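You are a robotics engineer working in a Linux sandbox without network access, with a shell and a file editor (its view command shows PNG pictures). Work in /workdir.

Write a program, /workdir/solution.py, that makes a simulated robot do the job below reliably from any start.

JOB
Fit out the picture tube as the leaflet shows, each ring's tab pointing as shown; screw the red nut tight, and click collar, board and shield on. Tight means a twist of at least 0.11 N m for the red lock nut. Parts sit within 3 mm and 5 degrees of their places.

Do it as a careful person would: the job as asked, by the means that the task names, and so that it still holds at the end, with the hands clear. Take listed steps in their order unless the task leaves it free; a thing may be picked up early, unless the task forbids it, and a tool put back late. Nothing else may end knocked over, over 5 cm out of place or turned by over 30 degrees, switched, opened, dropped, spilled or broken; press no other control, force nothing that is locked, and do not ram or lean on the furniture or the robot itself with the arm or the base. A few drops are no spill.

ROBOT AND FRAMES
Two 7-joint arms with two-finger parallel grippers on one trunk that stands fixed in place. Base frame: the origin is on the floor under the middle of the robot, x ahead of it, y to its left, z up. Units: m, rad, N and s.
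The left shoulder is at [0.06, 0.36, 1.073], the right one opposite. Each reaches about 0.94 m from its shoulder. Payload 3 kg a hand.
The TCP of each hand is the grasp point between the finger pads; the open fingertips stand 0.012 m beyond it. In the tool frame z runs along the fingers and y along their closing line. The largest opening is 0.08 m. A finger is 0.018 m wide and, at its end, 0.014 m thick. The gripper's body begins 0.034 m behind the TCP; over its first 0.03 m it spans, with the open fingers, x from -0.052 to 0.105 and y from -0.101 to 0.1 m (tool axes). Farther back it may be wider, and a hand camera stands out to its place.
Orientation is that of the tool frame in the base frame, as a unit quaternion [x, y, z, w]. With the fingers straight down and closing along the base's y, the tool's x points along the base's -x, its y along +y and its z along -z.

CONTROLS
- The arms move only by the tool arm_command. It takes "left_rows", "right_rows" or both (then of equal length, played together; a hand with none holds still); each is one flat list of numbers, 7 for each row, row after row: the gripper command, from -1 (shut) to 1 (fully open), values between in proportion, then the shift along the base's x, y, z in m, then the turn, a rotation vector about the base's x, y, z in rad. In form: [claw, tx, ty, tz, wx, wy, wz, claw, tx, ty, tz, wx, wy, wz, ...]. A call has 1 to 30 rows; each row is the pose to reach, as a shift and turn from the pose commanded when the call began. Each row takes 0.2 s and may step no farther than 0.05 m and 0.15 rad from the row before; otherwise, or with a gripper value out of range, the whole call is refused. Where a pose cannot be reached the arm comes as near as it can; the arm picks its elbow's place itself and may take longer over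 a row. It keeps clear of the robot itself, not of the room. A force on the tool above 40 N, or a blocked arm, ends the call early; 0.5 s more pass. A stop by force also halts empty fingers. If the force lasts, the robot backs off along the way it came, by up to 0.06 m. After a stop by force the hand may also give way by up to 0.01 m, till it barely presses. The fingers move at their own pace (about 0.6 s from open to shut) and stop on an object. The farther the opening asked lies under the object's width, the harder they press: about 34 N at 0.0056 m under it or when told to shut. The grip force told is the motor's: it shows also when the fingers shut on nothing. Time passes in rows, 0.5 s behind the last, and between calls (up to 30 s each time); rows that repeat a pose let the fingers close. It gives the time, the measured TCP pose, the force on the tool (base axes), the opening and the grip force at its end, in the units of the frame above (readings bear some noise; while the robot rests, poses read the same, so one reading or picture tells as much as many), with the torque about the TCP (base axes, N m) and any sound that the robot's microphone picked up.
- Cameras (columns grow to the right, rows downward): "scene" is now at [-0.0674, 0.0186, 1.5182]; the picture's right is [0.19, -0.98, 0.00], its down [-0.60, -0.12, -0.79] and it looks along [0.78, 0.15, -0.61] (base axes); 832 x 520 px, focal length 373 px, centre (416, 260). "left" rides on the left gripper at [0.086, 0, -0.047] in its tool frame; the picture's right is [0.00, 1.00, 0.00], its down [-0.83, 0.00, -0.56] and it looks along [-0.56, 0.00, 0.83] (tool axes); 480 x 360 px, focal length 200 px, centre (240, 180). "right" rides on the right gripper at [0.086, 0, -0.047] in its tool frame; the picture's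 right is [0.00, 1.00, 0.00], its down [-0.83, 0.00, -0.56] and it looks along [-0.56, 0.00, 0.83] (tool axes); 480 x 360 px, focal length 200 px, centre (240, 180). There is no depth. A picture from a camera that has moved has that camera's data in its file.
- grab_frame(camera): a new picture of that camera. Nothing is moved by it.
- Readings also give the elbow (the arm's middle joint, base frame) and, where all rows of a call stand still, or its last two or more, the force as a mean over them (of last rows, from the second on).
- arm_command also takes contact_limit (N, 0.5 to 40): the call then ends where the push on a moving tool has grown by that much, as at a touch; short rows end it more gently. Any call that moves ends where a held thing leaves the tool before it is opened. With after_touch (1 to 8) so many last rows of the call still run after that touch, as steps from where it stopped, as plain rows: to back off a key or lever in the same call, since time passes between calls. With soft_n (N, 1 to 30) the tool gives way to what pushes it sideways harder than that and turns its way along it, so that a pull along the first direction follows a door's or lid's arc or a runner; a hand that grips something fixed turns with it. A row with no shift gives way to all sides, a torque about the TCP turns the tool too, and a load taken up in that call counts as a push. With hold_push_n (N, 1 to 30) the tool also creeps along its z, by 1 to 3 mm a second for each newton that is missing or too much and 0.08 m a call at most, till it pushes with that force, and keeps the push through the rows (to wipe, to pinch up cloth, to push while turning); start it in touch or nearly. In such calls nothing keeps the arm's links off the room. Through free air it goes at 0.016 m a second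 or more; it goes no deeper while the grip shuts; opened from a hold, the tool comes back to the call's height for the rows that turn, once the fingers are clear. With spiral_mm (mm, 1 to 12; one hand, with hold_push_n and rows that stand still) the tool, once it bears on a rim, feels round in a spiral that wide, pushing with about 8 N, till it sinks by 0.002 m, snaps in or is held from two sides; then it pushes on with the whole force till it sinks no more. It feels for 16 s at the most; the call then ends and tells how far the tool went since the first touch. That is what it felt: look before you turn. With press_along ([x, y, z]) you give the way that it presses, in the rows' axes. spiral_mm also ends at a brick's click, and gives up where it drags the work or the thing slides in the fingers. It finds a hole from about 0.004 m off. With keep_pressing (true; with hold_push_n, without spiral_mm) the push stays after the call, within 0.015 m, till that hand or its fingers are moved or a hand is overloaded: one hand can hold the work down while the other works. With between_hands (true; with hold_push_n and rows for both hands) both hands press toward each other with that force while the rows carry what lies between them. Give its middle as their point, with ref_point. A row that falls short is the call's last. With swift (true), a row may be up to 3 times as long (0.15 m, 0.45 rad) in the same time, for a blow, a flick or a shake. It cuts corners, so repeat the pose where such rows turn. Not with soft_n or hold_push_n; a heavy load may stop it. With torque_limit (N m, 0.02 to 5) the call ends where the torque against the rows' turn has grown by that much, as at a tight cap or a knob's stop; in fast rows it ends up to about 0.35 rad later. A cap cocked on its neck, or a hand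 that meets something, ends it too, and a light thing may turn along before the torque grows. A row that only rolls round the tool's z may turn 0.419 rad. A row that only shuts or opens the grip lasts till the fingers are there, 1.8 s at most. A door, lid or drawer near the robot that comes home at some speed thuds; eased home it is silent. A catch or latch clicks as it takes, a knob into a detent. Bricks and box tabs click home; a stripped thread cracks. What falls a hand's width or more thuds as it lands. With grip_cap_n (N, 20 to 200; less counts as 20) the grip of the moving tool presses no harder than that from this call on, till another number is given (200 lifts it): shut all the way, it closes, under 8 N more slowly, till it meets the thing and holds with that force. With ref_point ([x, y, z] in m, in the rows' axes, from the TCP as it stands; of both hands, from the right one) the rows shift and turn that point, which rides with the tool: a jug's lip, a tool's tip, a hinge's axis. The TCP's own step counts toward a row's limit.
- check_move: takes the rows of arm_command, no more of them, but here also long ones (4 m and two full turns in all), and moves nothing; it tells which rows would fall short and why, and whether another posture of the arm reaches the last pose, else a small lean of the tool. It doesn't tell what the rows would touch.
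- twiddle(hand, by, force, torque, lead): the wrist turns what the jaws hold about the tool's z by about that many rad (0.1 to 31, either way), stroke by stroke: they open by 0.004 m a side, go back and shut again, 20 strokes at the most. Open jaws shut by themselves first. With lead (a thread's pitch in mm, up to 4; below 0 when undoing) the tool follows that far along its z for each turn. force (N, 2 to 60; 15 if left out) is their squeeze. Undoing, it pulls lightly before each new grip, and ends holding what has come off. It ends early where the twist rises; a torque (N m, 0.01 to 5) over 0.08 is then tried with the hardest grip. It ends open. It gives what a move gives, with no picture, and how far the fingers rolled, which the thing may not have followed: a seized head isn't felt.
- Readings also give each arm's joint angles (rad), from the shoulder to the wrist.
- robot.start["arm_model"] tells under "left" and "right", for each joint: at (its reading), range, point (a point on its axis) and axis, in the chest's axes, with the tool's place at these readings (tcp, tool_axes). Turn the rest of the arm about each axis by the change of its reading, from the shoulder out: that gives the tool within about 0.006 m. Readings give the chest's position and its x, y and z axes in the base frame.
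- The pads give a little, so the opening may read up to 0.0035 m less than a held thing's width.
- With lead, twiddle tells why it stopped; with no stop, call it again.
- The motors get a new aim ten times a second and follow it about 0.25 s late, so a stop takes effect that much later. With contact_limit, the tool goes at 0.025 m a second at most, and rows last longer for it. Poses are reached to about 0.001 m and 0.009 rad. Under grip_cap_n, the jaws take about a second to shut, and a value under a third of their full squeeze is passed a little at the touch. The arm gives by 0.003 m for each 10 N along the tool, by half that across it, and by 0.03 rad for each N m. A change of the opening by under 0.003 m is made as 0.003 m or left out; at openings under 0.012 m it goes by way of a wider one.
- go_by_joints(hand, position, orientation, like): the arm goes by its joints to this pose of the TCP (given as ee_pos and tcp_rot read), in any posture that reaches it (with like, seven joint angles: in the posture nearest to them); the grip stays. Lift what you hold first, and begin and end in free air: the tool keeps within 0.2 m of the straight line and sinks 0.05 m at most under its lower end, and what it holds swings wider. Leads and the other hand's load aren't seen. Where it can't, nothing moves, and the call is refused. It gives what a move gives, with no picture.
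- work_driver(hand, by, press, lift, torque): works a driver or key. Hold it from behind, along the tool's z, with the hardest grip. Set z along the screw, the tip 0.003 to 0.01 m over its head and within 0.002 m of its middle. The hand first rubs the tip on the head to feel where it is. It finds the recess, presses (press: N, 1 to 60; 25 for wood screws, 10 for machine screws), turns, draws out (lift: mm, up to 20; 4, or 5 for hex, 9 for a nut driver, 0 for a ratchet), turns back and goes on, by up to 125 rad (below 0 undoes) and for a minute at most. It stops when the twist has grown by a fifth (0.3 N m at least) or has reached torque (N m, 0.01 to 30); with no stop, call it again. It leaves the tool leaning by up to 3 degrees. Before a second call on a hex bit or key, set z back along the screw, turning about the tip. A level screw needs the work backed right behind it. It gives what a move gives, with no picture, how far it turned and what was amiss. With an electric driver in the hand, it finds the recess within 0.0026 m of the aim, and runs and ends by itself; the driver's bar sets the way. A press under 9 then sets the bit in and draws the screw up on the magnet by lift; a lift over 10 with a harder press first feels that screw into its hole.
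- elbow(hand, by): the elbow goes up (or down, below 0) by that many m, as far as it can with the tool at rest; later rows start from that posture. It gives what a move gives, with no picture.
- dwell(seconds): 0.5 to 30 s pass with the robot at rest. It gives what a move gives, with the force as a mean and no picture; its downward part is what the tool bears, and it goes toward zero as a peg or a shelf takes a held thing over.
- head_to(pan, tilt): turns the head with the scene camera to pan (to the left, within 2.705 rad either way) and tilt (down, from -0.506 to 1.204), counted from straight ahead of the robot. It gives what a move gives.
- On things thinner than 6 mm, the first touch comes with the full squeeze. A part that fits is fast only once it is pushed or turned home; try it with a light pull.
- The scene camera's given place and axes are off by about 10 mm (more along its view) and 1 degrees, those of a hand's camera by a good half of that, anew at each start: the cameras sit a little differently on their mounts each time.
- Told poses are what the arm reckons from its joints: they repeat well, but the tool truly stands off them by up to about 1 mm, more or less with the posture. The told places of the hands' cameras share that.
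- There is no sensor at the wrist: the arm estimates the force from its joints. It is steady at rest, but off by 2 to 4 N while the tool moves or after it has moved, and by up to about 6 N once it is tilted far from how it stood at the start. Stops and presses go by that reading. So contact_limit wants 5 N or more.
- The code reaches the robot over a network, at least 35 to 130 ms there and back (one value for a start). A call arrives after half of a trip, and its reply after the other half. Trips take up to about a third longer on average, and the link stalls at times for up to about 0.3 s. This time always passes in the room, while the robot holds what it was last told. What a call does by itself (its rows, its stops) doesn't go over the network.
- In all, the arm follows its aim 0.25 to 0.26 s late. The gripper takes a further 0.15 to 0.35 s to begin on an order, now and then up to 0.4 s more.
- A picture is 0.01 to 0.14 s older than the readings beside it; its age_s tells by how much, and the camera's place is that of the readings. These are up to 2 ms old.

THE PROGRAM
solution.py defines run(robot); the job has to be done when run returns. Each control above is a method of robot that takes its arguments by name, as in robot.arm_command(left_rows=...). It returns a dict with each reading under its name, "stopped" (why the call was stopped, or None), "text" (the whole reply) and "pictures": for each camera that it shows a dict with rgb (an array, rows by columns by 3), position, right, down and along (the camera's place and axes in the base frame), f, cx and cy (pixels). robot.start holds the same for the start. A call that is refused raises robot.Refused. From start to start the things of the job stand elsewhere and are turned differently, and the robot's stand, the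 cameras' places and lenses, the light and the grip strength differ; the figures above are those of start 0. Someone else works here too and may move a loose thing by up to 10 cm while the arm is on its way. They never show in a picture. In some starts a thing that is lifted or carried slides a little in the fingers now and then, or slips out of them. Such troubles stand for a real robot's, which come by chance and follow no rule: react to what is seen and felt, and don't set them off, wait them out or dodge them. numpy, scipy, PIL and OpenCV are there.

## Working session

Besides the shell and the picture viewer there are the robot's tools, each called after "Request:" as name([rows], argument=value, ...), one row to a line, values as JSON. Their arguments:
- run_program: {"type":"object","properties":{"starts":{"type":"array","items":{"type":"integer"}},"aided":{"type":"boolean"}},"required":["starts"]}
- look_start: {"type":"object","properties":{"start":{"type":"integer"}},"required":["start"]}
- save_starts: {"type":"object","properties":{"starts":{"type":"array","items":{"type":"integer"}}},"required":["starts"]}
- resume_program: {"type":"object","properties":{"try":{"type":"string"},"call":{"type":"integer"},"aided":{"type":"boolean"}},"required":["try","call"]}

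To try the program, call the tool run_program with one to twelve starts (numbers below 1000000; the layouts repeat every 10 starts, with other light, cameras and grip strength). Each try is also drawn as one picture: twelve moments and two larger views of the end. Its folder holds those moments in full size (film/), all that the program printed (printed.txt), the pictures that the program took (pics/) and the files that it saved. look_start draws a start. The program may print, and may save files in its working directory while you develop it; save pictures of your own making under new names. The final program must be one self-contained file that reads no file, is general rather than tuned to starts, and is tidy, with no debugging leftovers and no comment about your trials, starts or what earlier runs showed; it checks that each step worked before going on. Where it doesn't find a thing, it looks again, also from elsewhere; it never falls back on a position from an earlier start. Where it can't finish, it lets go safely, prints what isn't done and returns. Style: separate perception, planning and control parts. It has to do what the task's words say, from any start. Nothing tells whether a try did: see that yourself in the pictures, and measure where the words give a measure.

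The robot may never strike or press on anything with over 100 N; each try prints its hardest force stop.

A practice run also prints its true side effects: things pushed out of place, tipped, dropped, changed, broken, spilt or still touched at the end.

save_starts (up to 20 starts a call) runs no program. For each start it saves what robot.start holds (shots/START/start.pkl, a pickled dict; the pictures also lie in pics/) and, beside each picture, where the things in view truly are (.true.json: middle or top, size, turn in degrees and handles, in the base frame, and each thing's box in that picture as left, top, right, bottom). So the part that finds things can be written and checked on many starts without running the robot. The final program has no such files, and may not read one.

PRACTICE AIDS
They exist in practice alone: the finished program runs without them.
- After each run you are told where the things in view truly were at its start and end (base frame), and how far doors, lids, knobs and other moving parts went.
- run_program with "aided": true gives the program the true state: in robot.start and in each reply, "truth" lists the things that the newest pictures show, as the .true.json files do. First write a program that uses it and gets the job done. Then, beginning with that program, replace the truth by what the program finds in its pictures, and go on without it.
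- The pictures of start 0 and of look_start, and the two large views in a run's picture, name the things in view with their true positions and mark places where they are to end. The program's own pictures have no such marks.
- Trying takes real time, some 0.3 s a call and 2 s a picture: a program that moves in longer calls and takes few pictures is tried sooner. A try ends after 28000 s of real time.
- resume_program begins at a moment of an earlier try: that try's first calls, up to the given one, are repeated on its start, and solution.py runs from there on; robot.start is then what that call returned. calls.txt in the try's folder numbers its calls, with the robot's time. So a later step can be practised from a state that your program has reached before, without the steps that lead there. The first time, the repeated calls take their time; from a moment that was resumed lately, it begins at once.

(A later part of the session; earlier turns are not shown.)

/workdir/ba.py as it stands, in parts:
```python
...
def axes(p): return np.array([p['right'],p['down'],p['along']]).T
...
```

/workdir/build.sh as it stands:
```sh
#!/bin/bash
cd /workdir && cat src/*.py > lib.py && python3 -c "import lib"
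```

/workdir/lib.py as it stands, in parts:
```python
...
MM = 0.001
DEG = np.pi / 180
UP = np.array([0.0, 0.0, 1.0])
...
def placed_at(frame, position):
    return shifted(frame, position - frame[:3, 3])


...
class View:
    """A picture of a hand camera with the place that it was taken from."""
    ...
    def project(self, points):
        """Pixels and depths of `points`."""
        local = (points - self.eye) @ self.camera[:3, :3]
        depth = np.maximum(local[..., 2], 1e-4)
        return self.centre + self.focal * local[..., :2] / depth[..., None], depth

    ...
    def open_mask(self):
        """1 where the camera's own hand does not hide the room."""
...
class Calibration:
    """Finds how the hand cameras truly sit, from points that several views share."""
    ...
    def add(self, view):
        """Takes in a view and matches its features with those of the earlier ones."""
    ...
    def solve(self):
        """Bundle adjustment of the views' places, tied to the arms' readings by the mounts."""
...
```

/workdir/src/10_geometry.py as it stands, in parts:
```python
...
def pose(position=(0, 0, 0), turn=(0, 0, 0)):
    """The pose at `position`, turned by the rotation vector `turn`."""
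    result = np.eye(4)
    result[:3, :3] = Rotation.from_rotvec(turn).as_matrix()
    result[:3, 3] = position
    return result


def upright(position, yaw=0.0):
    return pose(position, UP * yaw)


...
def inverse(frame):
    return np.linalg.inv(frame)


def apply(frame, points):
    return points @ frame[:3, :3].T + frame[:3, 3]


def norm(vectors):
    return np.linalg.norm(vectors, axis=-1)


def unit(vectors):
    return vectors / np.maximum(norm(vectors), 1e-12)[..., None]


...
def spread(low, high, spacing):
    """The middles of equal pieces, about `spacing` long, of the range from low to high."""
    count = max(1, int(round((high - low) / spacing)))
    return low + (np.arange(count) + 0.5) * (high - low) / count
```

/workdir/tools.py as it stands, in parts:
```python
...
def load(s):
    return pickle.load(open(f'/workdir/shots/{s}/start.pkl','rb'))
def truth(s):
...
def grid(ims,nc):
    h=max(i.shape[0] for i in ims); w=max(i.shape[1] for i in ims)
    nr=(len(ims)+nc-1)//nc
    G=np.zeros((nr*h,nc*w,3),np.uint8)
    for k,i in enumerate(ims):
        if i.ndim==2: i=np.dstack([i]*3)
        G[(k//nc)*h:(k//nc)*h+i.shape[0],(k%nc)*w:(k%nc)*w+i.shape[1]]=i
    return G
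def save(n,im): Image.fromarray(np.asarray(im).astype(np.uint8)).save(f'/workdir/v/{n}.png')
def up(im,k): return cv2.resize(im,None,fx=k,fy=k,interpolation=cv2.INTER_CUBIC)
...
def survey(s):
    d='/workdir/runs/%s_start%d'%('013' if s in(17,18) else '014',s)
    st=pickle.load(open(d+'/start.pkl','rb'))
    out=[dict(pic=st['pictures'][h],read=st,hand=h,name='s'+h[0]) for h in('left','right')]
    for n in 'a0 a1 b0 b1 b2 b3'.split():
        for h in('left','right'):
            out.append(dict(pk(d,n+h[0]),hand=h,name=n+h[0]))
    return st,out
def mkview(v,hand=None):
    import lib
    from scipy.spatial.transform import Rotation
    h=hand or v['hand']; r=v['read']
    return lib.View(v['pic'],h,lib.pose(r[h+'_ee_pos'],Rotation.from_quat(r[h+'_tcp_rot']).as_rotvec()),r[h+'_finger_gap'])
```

```bash
cd /workdir && cat >> src/10_geometry.py <<'EOF'
class Box:
    """A block with the given x, y and z ranges in mm, turned by `yaw` about the z axis."""

    def __init__(self, colour, x, y, z, yaw=0.0, sharp=True):
        self.colour, self.sharp = colour, sharp
        self.low, self.high = np.array([x, y, z], float).T * MM
        self.axes = upright((0, 0, 0), yaw)[:3, :3]

    def distance(self, points):
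        points = points @ self.axes
        beyond = np.maximum(self.low - points, points - self.high)
        return norm(np.maximum(beyond, 0)) + np.minimum(beyond.max(-1), 0)

    def hit(self, origins, rays):
        """How far each ray goes till it meets the solid (infinite where it misses)."""
        origins, rays = origins @ self.axes, rays @ self.axes + 1e-12
        first, second = (self.low - origins) / rays, (self.high - origins) / rays
        enter, leave = np.minimum(first, second).max(-1), np.maximum(first, second).min(-1)
        return np.where((enter < leave) & (enter > 0), enter, np.inf)

    def edges(self, eye, spacing):
        """Points and directions of the lines that may show as edges from `eye`."""
        points, directions = [], []
        for axis in range(3):
            others = [a for a in range(3) if a != axis]
            along = spread(self.low[axis], self.high[axis], spacing)
            for corner in itertools.product(*[(self.low[a], self.high[a]) for a in others]):
                line = np.empty((len(along), 3))
                line[:, axis], line[:, others] = along, corner
                points.append(line)
                directions.append(np.tile(np.eye(3)[axis], (len(along), 1)))
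        return np.concatenate(points) @ self.axes.T, np.concatenate(directions) @ self.axes.T


class Cone:
    """An upright cylinder or cut cone, maybe with a bore; sizes in mm."""

    def __init__(self, colour, radius, z, bore=0.0, at=(0, 0), sharp=True):
        self.colour, self.sharp = colour, sharp
        self.radii, self.heights = np.broadcast_to(radius, 2) * MM, np.array(z) * MM
        self.bore, self.middle = bore * MM, np.array([*at, 0]) * MM
        self.slope = np.diff(self.radii)[0] / np.diff(self.heights)[0]

    def _radius(self, z):
        return self.radii[0] + self.slope * (z - self.heights[0])

    def distance(self, points):
        points = points - self.middle
        radial, z = norm(points[..., :2]), points[..., 2]
        side = (radial - self._radius(np.clip(z, *self.heights))) / np.hypot(1, self.slope)
        end = np.maximum(self.heights[0] - z, z - self.heights[1])
        return np.hypot(np.maximum(side, 0), np.maximum(end, 0)) + np.minimum(np.maximum(side, end), 0)

    @staticmethod
    def _within(origins, rays, radius, growth):
        """The stretch of each ray that lies within a radius that grows along it."""
        a = (rays[..., :2] ** 2).sum(-1) - growth ** 2 + 1e-12
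        b = (origins[..., :2] * rays[..., :2]).sum(-1) - radius * growth
        c = (origins[..., :2] ** 2).sum(-1) - radius ** 2
        root = np.sqrt(np.maximum(b * b - a * c, 0)) / np.abs(a)
        near, far = -b / a - root, -b / a + root
        return (np.where(a > 0, near, np.where(growth > 0, far, -np.inf)),
                np.where(a > 0, far, np.where(growth > 0, np.inf, near)))

    def hit(self, origins, rays):
        origins, rise = origins - self.middle, rays[..., 2] + 1e-12
        first, second = ((height - origins[..., 2]) / rise for height in self.heights)
        enter, leave = self._within(origins, rays, self._radius(origins[..., 2]), self.slope * rise)
        enter, leave = np.maximum(enter, np.minimum(first, second)), np.minimum(leave, np.maximum(first, second))
        if self.bore:
            hole, wall = self._within(origins, rays, self.bore, 0.0)
            enter = np.where((hole < enter) & (enter < wall), wall, enter)
        return np.where((enter < leave) & (enter > 0), enter, np.inf)

    def edges(self, eye, spacing):
        points, directions = [], []
        circles = list(zip(self.radii, self.heights)) + [(self.bore, z) for z in self.heights if self.bore]
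        for radius, z in circles:
            angles = spread(0, 2 * np.pi, spacing / radius)
            outward = np.c_[np.cos(angles), np.sin(angles), 0 * angles]
            points.append(outward * radius + UP * z)
            directions.append(np.cross(UP, outward))
        eye = eye - self.middle
        cosine = self._radius(eye[2]) / max(norm(eye[:2]), 1e-9)
        if abs(cosine) < 1:
            z = spread(*self.heights, spacing)
            for angle in np.arctan2(eye[1], eye[0]) + np.arccos(cosine) * np.array([-1, 1]):
                outward = np.array([np.cos(angle), np.sin(angle), 0])
                points.append(np.outer(self._radius(z), outward) + np.outer(z, UP))
                directions.append(np.tile(unit(UP + self.slope * outward), (len(z), 1)))
        return np.concatenate(points) + self.middle, np.concatenate(directions)


class Loop:
    """A level loop of round wire in the shape of a rounded rectangle; sizes in mm."""

    POWER = 5

    def __init__(self, colour, half_sizes, radius):
        self.colour, self.sharp = colour, True
        self.half, self.radius = np.array(half_sizes) * MM, radius * MM

    def _across(self, points):
        """The level offset of points from the wire's middle line, and the way outward."""
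        scaled = points[..., :2] / self.half + 1e-9
        size = (np.abs(scaled) ** self.POWER).sum(-1, keepdims=True) ** (1 / self.POWER)
        slope = np.sign(scaled) * np.abs(scaled / size) ** (self.POWER - 1) / self.half
        return (size[..., 0] - 1) / norm(slope), unit(slope)

    def line(self, angles):
        """Points of the middle line at the given bearings, and the wire's direction there."""
        ways = np.c_[np.cos(angles), np.sin(angles)]
        points = ways / (np.abs(ways / self.half) ** self.POWER).sum(1, keepdims=True) ** (1 / self.POWER)
        outward = np.c_[self._across(points)[1], np.zeros(len(ways))]
        return np.c_[points, np.full(len(ways), self.radius)], np.cross(UP, outward)

    def distance(self, points):
        return np.hypot(self._across(points)[0], points[..., 2] - self.radius) - self.radius

    def hit(self, origins, rays):
        reach = (self.radius - origins[..., 2]) / (rays[..., 2] + 1e-12)
        offset, outward = self._across(origins + reach[..., None] * rays)
        steepness = np.abs(rays[..., 2]) / np.hypot(rays[..., 2], (rays[..., :2] * outward).sum(-1))
        return np.where((np.abs(offset) * steepness < self.radius) & (reach > 0), reach, np.inf)

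    def edges(self, eye, spacing):
        points, directions = self.line(spread(0, 2 * np.pi, spacing / self.half.mean()))
        side = unit(np.cross(directions, points - eye)) * self.radius
        return np.r_[points + side, points - side], np.r_[directions, directions]


def cast(bodies, origins, rays):
    """The reach of each ray and the number of the solid it meets (-1: none), and the solids.

    `bodies` are pairs of a list of solids and its pose.
    """
    reaches, solids = [np.full(len(rays), 1e6)], []
    for shape, frame in bodies:
        local_origins, local_rays = apply(inverse(frame), origins), rays @ frame[:3, :3]
        reaches += [solid.hit(local_origins, local_rays) for solid in shape]
        solids += shape
    return np.min(reaches, 0), np.argmin(reaches, 0) - 1, solids


def hand_shape(gap):
    """The solids of a hand in its tool frame, with the fingers `gap` apart."""
    half = gap / 2 / MM
    shape = [Box(None, (-19, 19), (-101, 101), (-100, -34))]
    for side in (-1, 1):
        shape += [Box(None, (-9.5, 9.5), sorted((side * (half - 0.5), side * (half + 14))), (-10, 12)),
                  Box(None, (-11, 11), sorted((side * (half + 1), side * (half + 26))), (-34, -8))]
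    return shape


EOF
cat > src/20_parts.py <<'EOF'
class Kind:
    """One sort of part.  Its frame lies at the middle of its underside, with x to its front."""

    def __init__(self, name, shape, period=2 * np.pi):
        self.name, self.shape = name, shape
        self.period = period  # the turn after which it looks the same; 0 for a round part
        self.skin = np.concatenate([solid.edges(UP, 6 * MM)[0] for solid in shape])
        self.radius = norm(self.skin[:, :2]).max()
        self.height = self.skin[:, 2].max()


def magnet_ring(colour):
    return Kind(f"{colour} ring", [Cone(colour, 21.3, (0, 4.2), bore=14.8),
                                   Box(colour, (20.5, 36), (-4.75, 4.75), (0, 4.2))])


TUBE = Kind("tube", [
    Box("dark", (-86, 86), (-106, 106), (0, 22)),
    Box("dark", (-66, 66), (-80, 80), (22, 48), sharp=False),
    Box("dark", (-56, 56), (-68, 68), (48, 66), sharp=False),
    Cone("dark", (62, 45), (66, 88), sharp=False),
    Cone("grey", (45, 30), (88, 102), sharp=False),
    Cone("grey", (30, 17), (102, 118), sharp=False),
    Cone("grey", (17, 11), (118, 131), sharp=False),
    Cone("grey", 11, (131, 204)),
    Cone("grey", (11, 8), (204, 206), sharp=False),
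    Cone("black", 5, (206, 216)),
    Box("red", (30, 45), (-6, 6), (88, 104)),
    Box("black", (30, 45), (-6, 6), (88, 104), yaw=120 * DEG),
    Box("black", (30, 45), (-6, 6), (88, 104), yaw=-120 * DEG)])
COIL = Kind("coil", [Loop("blue", (77, 97), 5)], np.pi)
YOKE = Kind("yoke", [
    Cone("white", 42.5, (0, 4)),
    Cone("copper", 40.5, (4, 9)),
    Cone("copper", (40.5, 27), (9, 16.5)),
    Cone("black", 26.5, (16.5, 36)),
    Cone("white", 22, (36, 40)),
    Cone("white", 14.3, (40, 76), bore=11.5),
    Box("brown", (26, 36), (-12, 12), (20, 35))])
PURPLE, GREEN, YELLOW = (magnet_ring(colour) for colour in ("purple", "green", "yellow"))
SPACER = Kind("spacer", [Cone("white", 19, (0, 4.2), bore=14.8)], 0)
NUT = Kind("nut", [Cone("red", 19.7, (0, 9), bore=14.6)], 0)
COLLAR = Kind("collar", [Cone("steel", 15.7, (0, 9), bore=11.3)], 0)
BOARD = Kind("board", [
    Cone("black", 9, (0, 13)),
    Box("brown", (-33, 33), (-28, 28), (13, 14.5)),
    Box("black", (-18, 6), (-17, 17), (14.5, 18.5)),
    Box("white", (25.7, 32.3), (-12, 12), (14.5, 22.5)),
    Cone("blue", 2.5, (14.5, 22.5), at=(28, 21)),
    Cone("blue", 2.5, (14.5, 22.5), at=(28, -21))])
SHIELD = Kind("shield", [Box("steel", (-13.8, 13.8), (-18.8, 18.8), (0, 13.6))], np.pi)
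TRAY = Kind("ring board", [Box("wood", (-92.5, 92.5), (-135, 135), (0, 8))])


EOF
./build.sh && cat >> tools.py <<'EOF'
def calview(p):
    import lib
    v=lib.View(p,'left',np.eye(4),0.08); return v
def overlay(v,bodies,k=3,half=None,col=(0,255,255),im=None,sp=0.0015):
    import lib
    im=up(v.rgb,k).copy() if im is None else im; allp=[]
    for shape,T in bodies:
        for s in shape:
            P=lib.apply(T,s.edges(lib.apply(lib.inverse(T),v.eye),sp)[0]); d=lib.norm(P-v.eye)
            r,_,_=lib.cast(bodies,v.eye,(P-v.eye)/d[:,None]); P=P[r>d-0.0015]
            q=(v.project(P)[0]+0.5)*k-0.5; allp.append(q)
            for x,y in q:
                if 0<=x<im.shape[1]-1 and 0<=y<im.shape[0]-1: im[int(round(y)),int(round(x))]=col
    q=np.concatenate(allp); c=(q.min(0)+q.max(0))/2
    if half is None: return im
    return cv2.getRectSubPix(im,(2*half,2*half),(float(round(c[0]))+.5,float(round(c[1]))+.5))
def tpose(t,kind):
    import lib
    c=np.array(t['centre']); yaw=np.radians(t['yaw']-90); T=lib.upright(c,yaw)
    lo,hi=kind.skin.min(0),kind.skin.max(0); m=(lo+hi)/2
    if kind.name=='yoke': m=np.array([0,0,0.035])
    return T@lib.pose(-m)
EOF
cat > t.py <<'EOF'
from tools import *
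import lib
C=pickle.load(open('cal.pkl','rb')); print([k for k in C])
T={t['name']:t for t in truth(1)}
ims=[]
for n in [k for k in C if k.startswith(('yoke','oyoke'))]:
    v=calview(C[n]); P=tpose(T['deflection yoke'],lib.YOKE); d=np.linalg.norm(v.eye-P[:3,3])
    k=d/0.06; q=(v.project(P[:3,3]+[0,0,0.03])[0]+0.5)*k
    ims.append(cv2.getRectSubPix(up(v.rgb,k),(330,330),tuple(map(float,q))))
save('a',grid(ims[:12],4))
EOF
python3 t.py
```

```text
['board0', 'board1', 'board2', 'lat0', 'lat1', 'low0', 'mid0', 'mid1', 'over0', 'over1', 'over2', 'tip0', 'tip1', 'tip2', 'tip3', 'tip4', 'yoke0', 'yoke1', 'yoke2', 'yoke3', 'otube0', 'otube2', 'otube3', 'otube4', 'otube5', 'otubelow0', 'otubelow1', 'otubelow2', 'oyoke0', 'oyoke1', 'oyoke2', 'oyoke3', 'oyoke4', 'oboard0', 'oboard1', 'oboard2', 'oboard3', 'heL', 'col0', 'col1', 'col2', 'nut0', 'nut1', 'nut2', 'nut3', 'shield0', 'shield1', 'shield2', 'yel0', 'yel1', 'yel2', 'ol00', 'ol12', 'ol13', 'ol22', 'ol23', 'oring0', 'oring2', 'onut0', 'onut1', 'onut2', 'oshield0', 'oshield1', 'oshield2', 'oshield3', 'heR']
```

View /workdir/v/a.png

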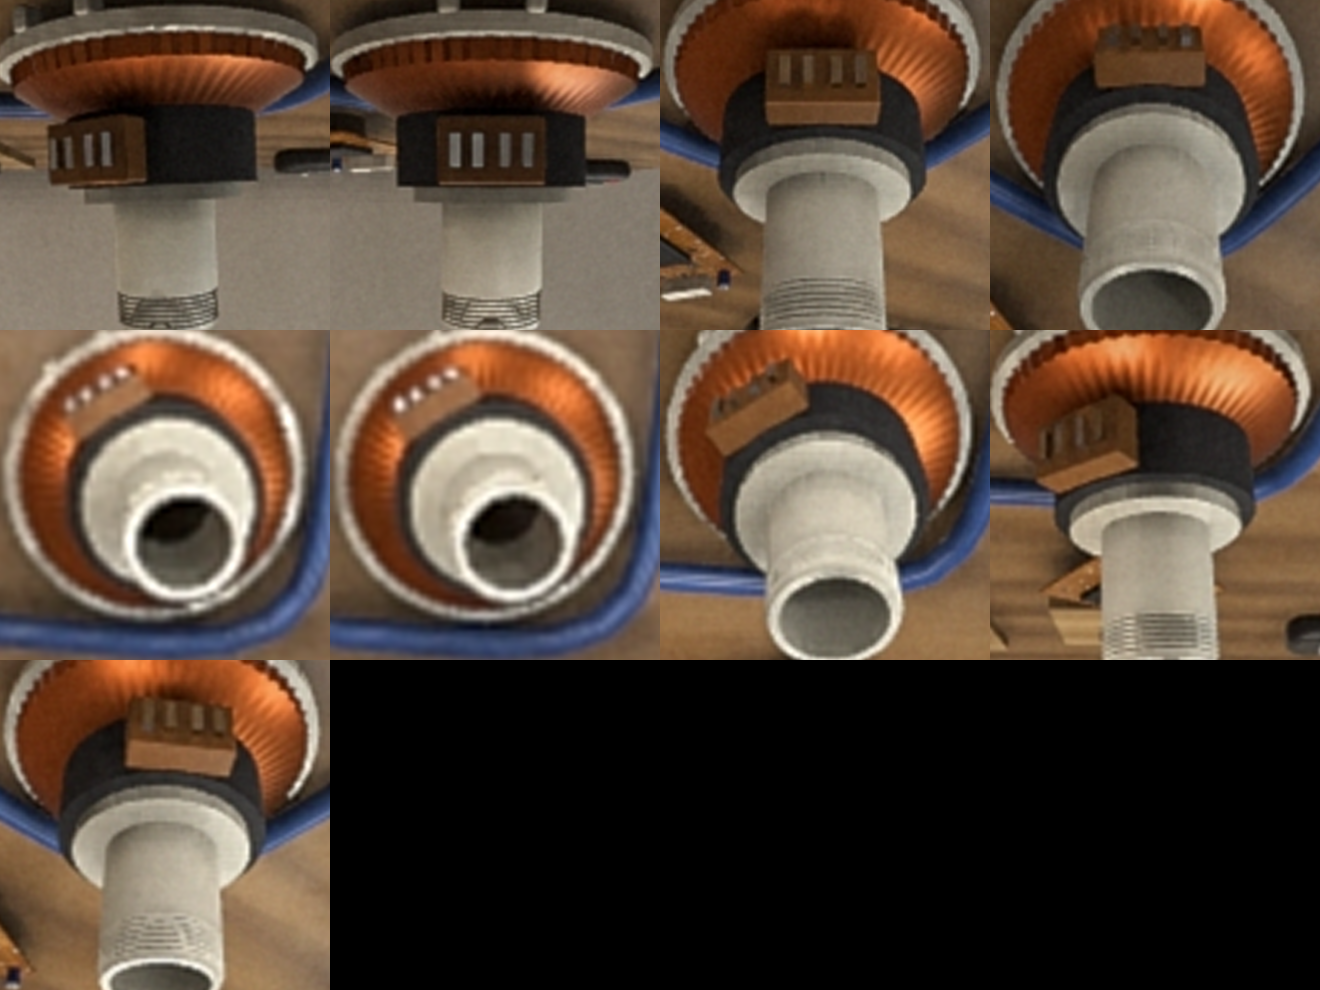

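```bash
cd /workdir && sed -i 's/Box("brown", (26, 36), (-12, 12), (20, 35))/Box("brown", (23, 31), (-12, 12), (20, 35))/' src/20_parts.py && ./build.sh && cat >> tools.py <<'EOF'
def KINDS():
    import lib
    return {'picture tube':lib.TUBE,'blue degaussing coil':lib.COIL,'deflection yoke':lib.YOKE,'purple magnet ring':lib.PURPLE,'green magnet ring':lib.GREEN,'yellow magnet ring':lib.YELLOW,'white spacer':lib.SPACER,'red lock nut':lib.NUT,'steel neck collar':lib.COLLAR,'brown neck board':lib.BOARD,'tin shield':lib.SHIELD,'ring board':lib.TRAY}
def calibrated(s):
    import lib
    st,V=survey(s); c=lib.Calibration(); views=[mkview(v) for v in V]
    for v in views: c.add(v)
    c.solve(); return st,views,c
EOF
cat > t.py <<'EOF'
from tools import *
import lib
np.set_printoptions(precision=2,suppress=True,linewidth=200)
K=KINDS(); D={}
for s in range(10,20):
    st,views,c=calibrated(s)
    things=[(K[t['name']],tpose(t,K[t['name']])) for t in truth(s) if t['name'] in K]
    things=[(k,T if k is not lib.TRAY else lib.placed_at(T,np.r_[T[:2,3],0.86])) for k,T in things]
    for h in lib.HANDS:
        vs=[v for v in views if v.hand==h]
        pal=np.array([v.rgb[346:358,150:330].reshape(-1,3).mean(0) for v in vs])
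        fin=np.array([np.r_[v.rgb[300:320,80:100],v.rgb[300:320,380:400]].reshape(-1,3).mean(0) for v in vs])
        pc=np.median(pal/pal[:,1:2],0); fc=np.median(fin/fin[:,1:2],0)
        W=[]
        for v in vs:
            u,w=np.meshgrid(np.arange(0,480,1.),np.arange(0,338,1.)); R=v.rays(np.dstack([u,w]).reshape(-1,2))
            lab=np.full(len(R),-1); names=[]; best=np.full(len(R),1e5)
            for k,T in things:
                sel=np.flatnonzero(lib.norm(np.cross(R,T[:3,3]-v.eye))<k.radius+k.height)
                r,i,so=lib.cast([(k.shape,T)],v.eye,R[sel]); ok=r<best[sel]; best[sel[ok]]=r[ok]; lab[sel[ok]]=i[ok]+len(names); names+=[k.name+':'+x.colour for x in so]
            t=(0.86-v.eye[2])/R[:,2]; P=v.eye+R*t[:,None]
            if s!=17: lab[(lab<0)&(abs(P[:,0]-0.72)<0.08)&(abs(P[:,1]-0.1)<0.35)]=len(names)
            names.append('table')
            un=sorted(set(names)); lab=np.array([un.index(n) for n in names]+[-1])[lab].reshape(338,480)
            for j,n in enumerate(un):
                m=cv2.erode(((lab==j)&(v.open_mask()[:338]>0)).astype(np.uint8),np.ones((2,2) if 'collar' in n or 'spacer' in n else (3,3)))>0
                if m.sum()>3:
                    px=v.rgb[:338][m].astype(float); px=px[np.random.permutation(len(px))[:60]]
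                    D.setdefault(n,[]).append(px/fc)
                    if n in('spacer:white','yoke:white','table'): W.append((n,np.median(px,0)))
        wc=np.median([p/p[1] for n,p in W if n!='table'],0); tc=np.median([p/p[1] for n,p in W if n=='table'] or [[0,1,0]],0)
        print(s,h[0],'palm',pc[::2],'fin',fc[::2],'white',wc[::2],'table',tc[::2],'white/fin',(wc/fc)[::2],'table/fin',(tc/fc)[::2],'fin V',fin[:,1].round())
pickle.dump(D,open('colours.pkl','wb'))
for n,x in sorted(D.items()):
    x=np.concatenate(x); hsv=cv2.cvtColor((x/255).astype(np.float32)[None],cv2.COLOR_RGB2HSV)[0]; H=(hsv[:,0]+60)%360-60
    q=[5,25,50,75,95]; print('%-20s'%n,len(x),'H',np.percentile(H,q).round(),'S',np.percentile(hsv[:,1],q),'V',np.percentile(hsv[:,2],q))
EOF
python3 t.py
```

```text
10 l palm [1.08 0.93] fin [1.01 0.98] white [1.03 0.93] table [1.27 0.7 ] white/fin [1.02 0.95] table/fin [1.26 0.72] fin V [152. 158. 143. 169. 158. 194. 150.]
10 r palm [1.05 0.94] fin [1.   0.99] white [1.02 0.95] table [1.33 0.67] white/fin [1.01 0.96] table/fin [1.32 0.67] fin V [156. 169. 137. 181. 140. 187. 146.]
11 l palm [1.09 0.88] fin [1.02 0.93] white [1.   0.92] table [1.3  0.65] white/fin [0.98 0.99] table/fin [1.27 0.7 ] fin V [190. 169. 179. 169. 191. 218. 167.]
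11 r palm [1.04 0.91] fin [1.01 0.93] white [1.03 0.92] table [1.32 0.64] white/fin [1.02 0.98] table/fin [1.31 0.68] fin V [179. 208. 160. 190. 146. 198. 179.]
12 l palm [1.13 0.85] fin [1.06 0.91] white [1.07 0.86] table [1.34 0.66] white/fin [1.01 0.95] table/fin [1.27 0.73] fin V [185. 212. 199. 201. 192. 220. 186.]
12 r palm [1.05 0.91] fin [1.03 0.92] white [1.   0.96] table [1.35 0.64] white/fin [0.97 1.04] table/fin [1.31 0.69] fin V [206. 220. 210. 221. 214. 206. 198.]
13 l palm [1.01 0.97] fin [0.99 0.98] white [1.03 0.9 ] table [1.25 0.71] white/fin [1.04 0.93] table/fin [1.27 0.73] fin V [135. 147. 159. 138. 141. 213. 138.]
13 r palm [1.06 0.91] fin [1.01 0.95] white [1.05 0.9 ] table [1.25 0.67] white/fin [1.04 0.95] table/fin [1.24 0.71] fin V [140. 162. 128. 178. 143. 132. 142.]
14 l palm [1.05 0.94] fin [0.98 1.  ] white [1.01 0.94] table [1.29 0.72] white/fin [1.04 0.93] table/fin [1.31 0.71] fin V [138. 155. 142. 147. 156. 184. 133.]
14 r palm [1.01 0.93] fin [0.97 0.97] white [1.01 0.95] table [1.26 0.66] white/fin [1.04 0.97] table/fin [1.3  0.68] fin V [171. 195. 163. 200. 168. 170. 149.]
15 l palm [1.02 0.96] fin [0.96 1.01] white [1.   0.96] table [1.23 0.78] white/fin [1.04 0.95] table/fin [1.27 0.77] fin V [150. 182. 148. 143. 176. 198. 167.]
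15 r palm [1.01 0.99] fin [0.97 1.02] white [1.01 0.97] table [1.26 0.73] white/fin [1.05 0.96] table/fin [1.3  0.72] fin V [148. 172. 148. 175. 133. 151. 130.]
16 l palm [1.08 0.89] fin [1.03 0.94] white [1.04 0.9 ] table [1.33 0.66] white/fin [1.01 0.95] table/fin [1.3 0.7] fin V [160. 186. 163. 135. 175. 196. 173.]
16 r palm [1.04 0.92] fin [1.   0.95] white [1.01 0.95] table [1.33 0.66] white/fin [1.01 0.99] table/fin [1.32 0.69] fin V [140. 147. 135. 141. 133. 150. 144.]
17 l palm [1.04 0.93] fin [0.97 1.  ] white [1.02 0.92] table [0. 0.] white/fin [1.05 0.93] table/fin [0. 0.] fin V [153. 181. 173. 182. 213. 183. 163.]
17 r palm [1.01 0.92] fin [0.97 0.95] white [1.   0.91] table [0. 0.] white/fin [1.04 0.95] table/fin [0. 0.] fin V [115. 132. 103. 164. 107. 176. 127.]
18 l palm [1.11 0.86] fin [1.04 0.93] white [1.07 0.87] table [1.36 0.68] white/fin [1.03 0.94] table/fin [1.3  0.73] fin V [128. 172. 122. 136. 145. 193. 132.]
18 r palm [1.09 0.88] fin [1.04 0.93] white [1.04 0.91] table [1.41 0.64] white/fin [1.   0.97] table/fin [1.36 0.68] fin V [141. 171. 140. 179. 143. 153. 138.]
19 l palm [1.09 0.89] fin [1.03 0.94] white [1.05 0.9 ] table [1.36 0.7 ] white/fin [1.02 0.95] table/fin [1.32 0.74] fin V [166. 166. 167. 172. 192. 190. 164.]
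19 r palm [1.09 0.9 ] fin [1.04 0.95] white [1.07 0.9 ] table [1.38 0.67] white/fin [1.02 0.95] table/fin [1.32 0.7 ] fin V [167. 195. 144. 189. 155. 155. 141.]
board:black          3879 H [-30.  13.  23.  28. 245.] S [0.02 0.05 0.1  0.27 0.55] V [0.17 0.2  0.23 0.28 0.39]
board:blue           23 H [-35. -25.  -2. 231. 282.] S [0.07 0.14 0.27 0.39 0.53] V [0.17 0.24 0.3  0.49 0.78]
board:brown          4397 H [26. 28. 29. 30. 31.] S [0.13 0.58 0.63 0.68 0.74] V [0.39 0.54 0.61 0.71 0.85]
board:white          1400 H [ 16.  29.  36.  52. 222.] S [0.02 0.05 0.08 0.14 0.26] V [0.43 0.65 0.85 1.   1.04]
coil:blue            6396 H [221. 223. 225. 228. 237.] S [0.24 0.38 0.44 0.49 0.54] V [0.26 0.43 0.54 0.64 0.79]
collar:steel         5360 H [ 12.  26.  30.  33. 213.] S [0.03 0.07 0.12 0.23 0.46] V [0.14 0.42 0.53 0.68 0.97]
green ring:green     6082 H [116. 127. 132. 134. 137.] S [0.34 0.39 0.43 0.48 0.54] V [0.4  0.5  0.58 0.66 0.77]
nut:red              4495 H [3. 4. 5. 7. 9.] S [0.58 0.63 0.68 0.76 0.88] V [0.3  0.46 0.59 0.7  0.83]
purple ring:purple   6364 H [272. 274. 276. 278. 284.] S [0.36 0.41 0.44 0.47 0.5 ] V [0.43 0.56 0.65 0.73 0.85]
ring board:wood      6840 H [29. 32. 34. 35. 38.] S [0.09 0.4  0.44 0.46 0.51] V [0.28 0.59 0.7  0.8  0.94]
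shield:steel         5820 H [ 17.  31.  39. 179. 237.] S [0.01 0.04 0.06 0.1  0.44] V [0.34 0.53 0.68 0.89 1.05]
spacer:white         6969 H [ 12.  31.  39.  98. 228.] S [0.01 0.04 0.06 0.09 0.14] V [0.57 0.82 0.94 1.   1.05]
table                7560 H [26. 28. 30. 31. 33.] S [0.35 0.42 0.46 0.49 0.52] V [0.39 0.49 0.56 0.64 0.75]
tube:black           5634 H [-14.  23.  35.  61. 231.] S [0.01 0.04 0.06 0.12 0.29] V [0.09 0.15 0.23 0.28 0.42]
tube:dark            8400 H [-24.  19.  24.  35. 267.] S [0.01 0.03 0.13 0.28 0.5 ] V [0.17 0.24 0.29 0.36 0.45]
tube:grey            6247 H [ 15.  32.  71. 203. 235.] S [0.01 0.02 0.04 0.09 0.22] V [0.31 0.39 0.46 0.55 0.7 ]
tube:red             4757 H [5. 6. 6. 7. 8.] S [0.55 0.64 0.68 0.73 0.82] V [0.33 0.5  0.66 0.81 0.95]
yellow ring:yellow   5519 H [44. 45. 47. 50. 62.] S [0.5  0.59 0.65 0.71 0.79] V [0.64 0.81 0.92 0.98 1.03]
yoke:black           4069 H [-20.   7.  17.  25.  44.] S [0.04 0.1  0.18 0.35 0.7 ] V [0.09 0.14 0.19 0.26 0.38]
yoke:brown           1731 H [19. 24. 25. 27. 28.] S [0.31 0.49 0.54 0.58 0.76] V [0.24 0.44 0.56 0.67 0.79]
yoke:copper          4992 H [19. 20. 21. 23. 33.] S [0.21 0.62 0.73 0.8  0.85] V [0.34 0.45 0.6  0.81 0.98]
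yoke:white           4504 H [ 28.  36.  39.  44. 155.] S [0.03 0.08 0.1  0.14 0.25] V [0.22 0.52 0.71 0.86 1.02]
```

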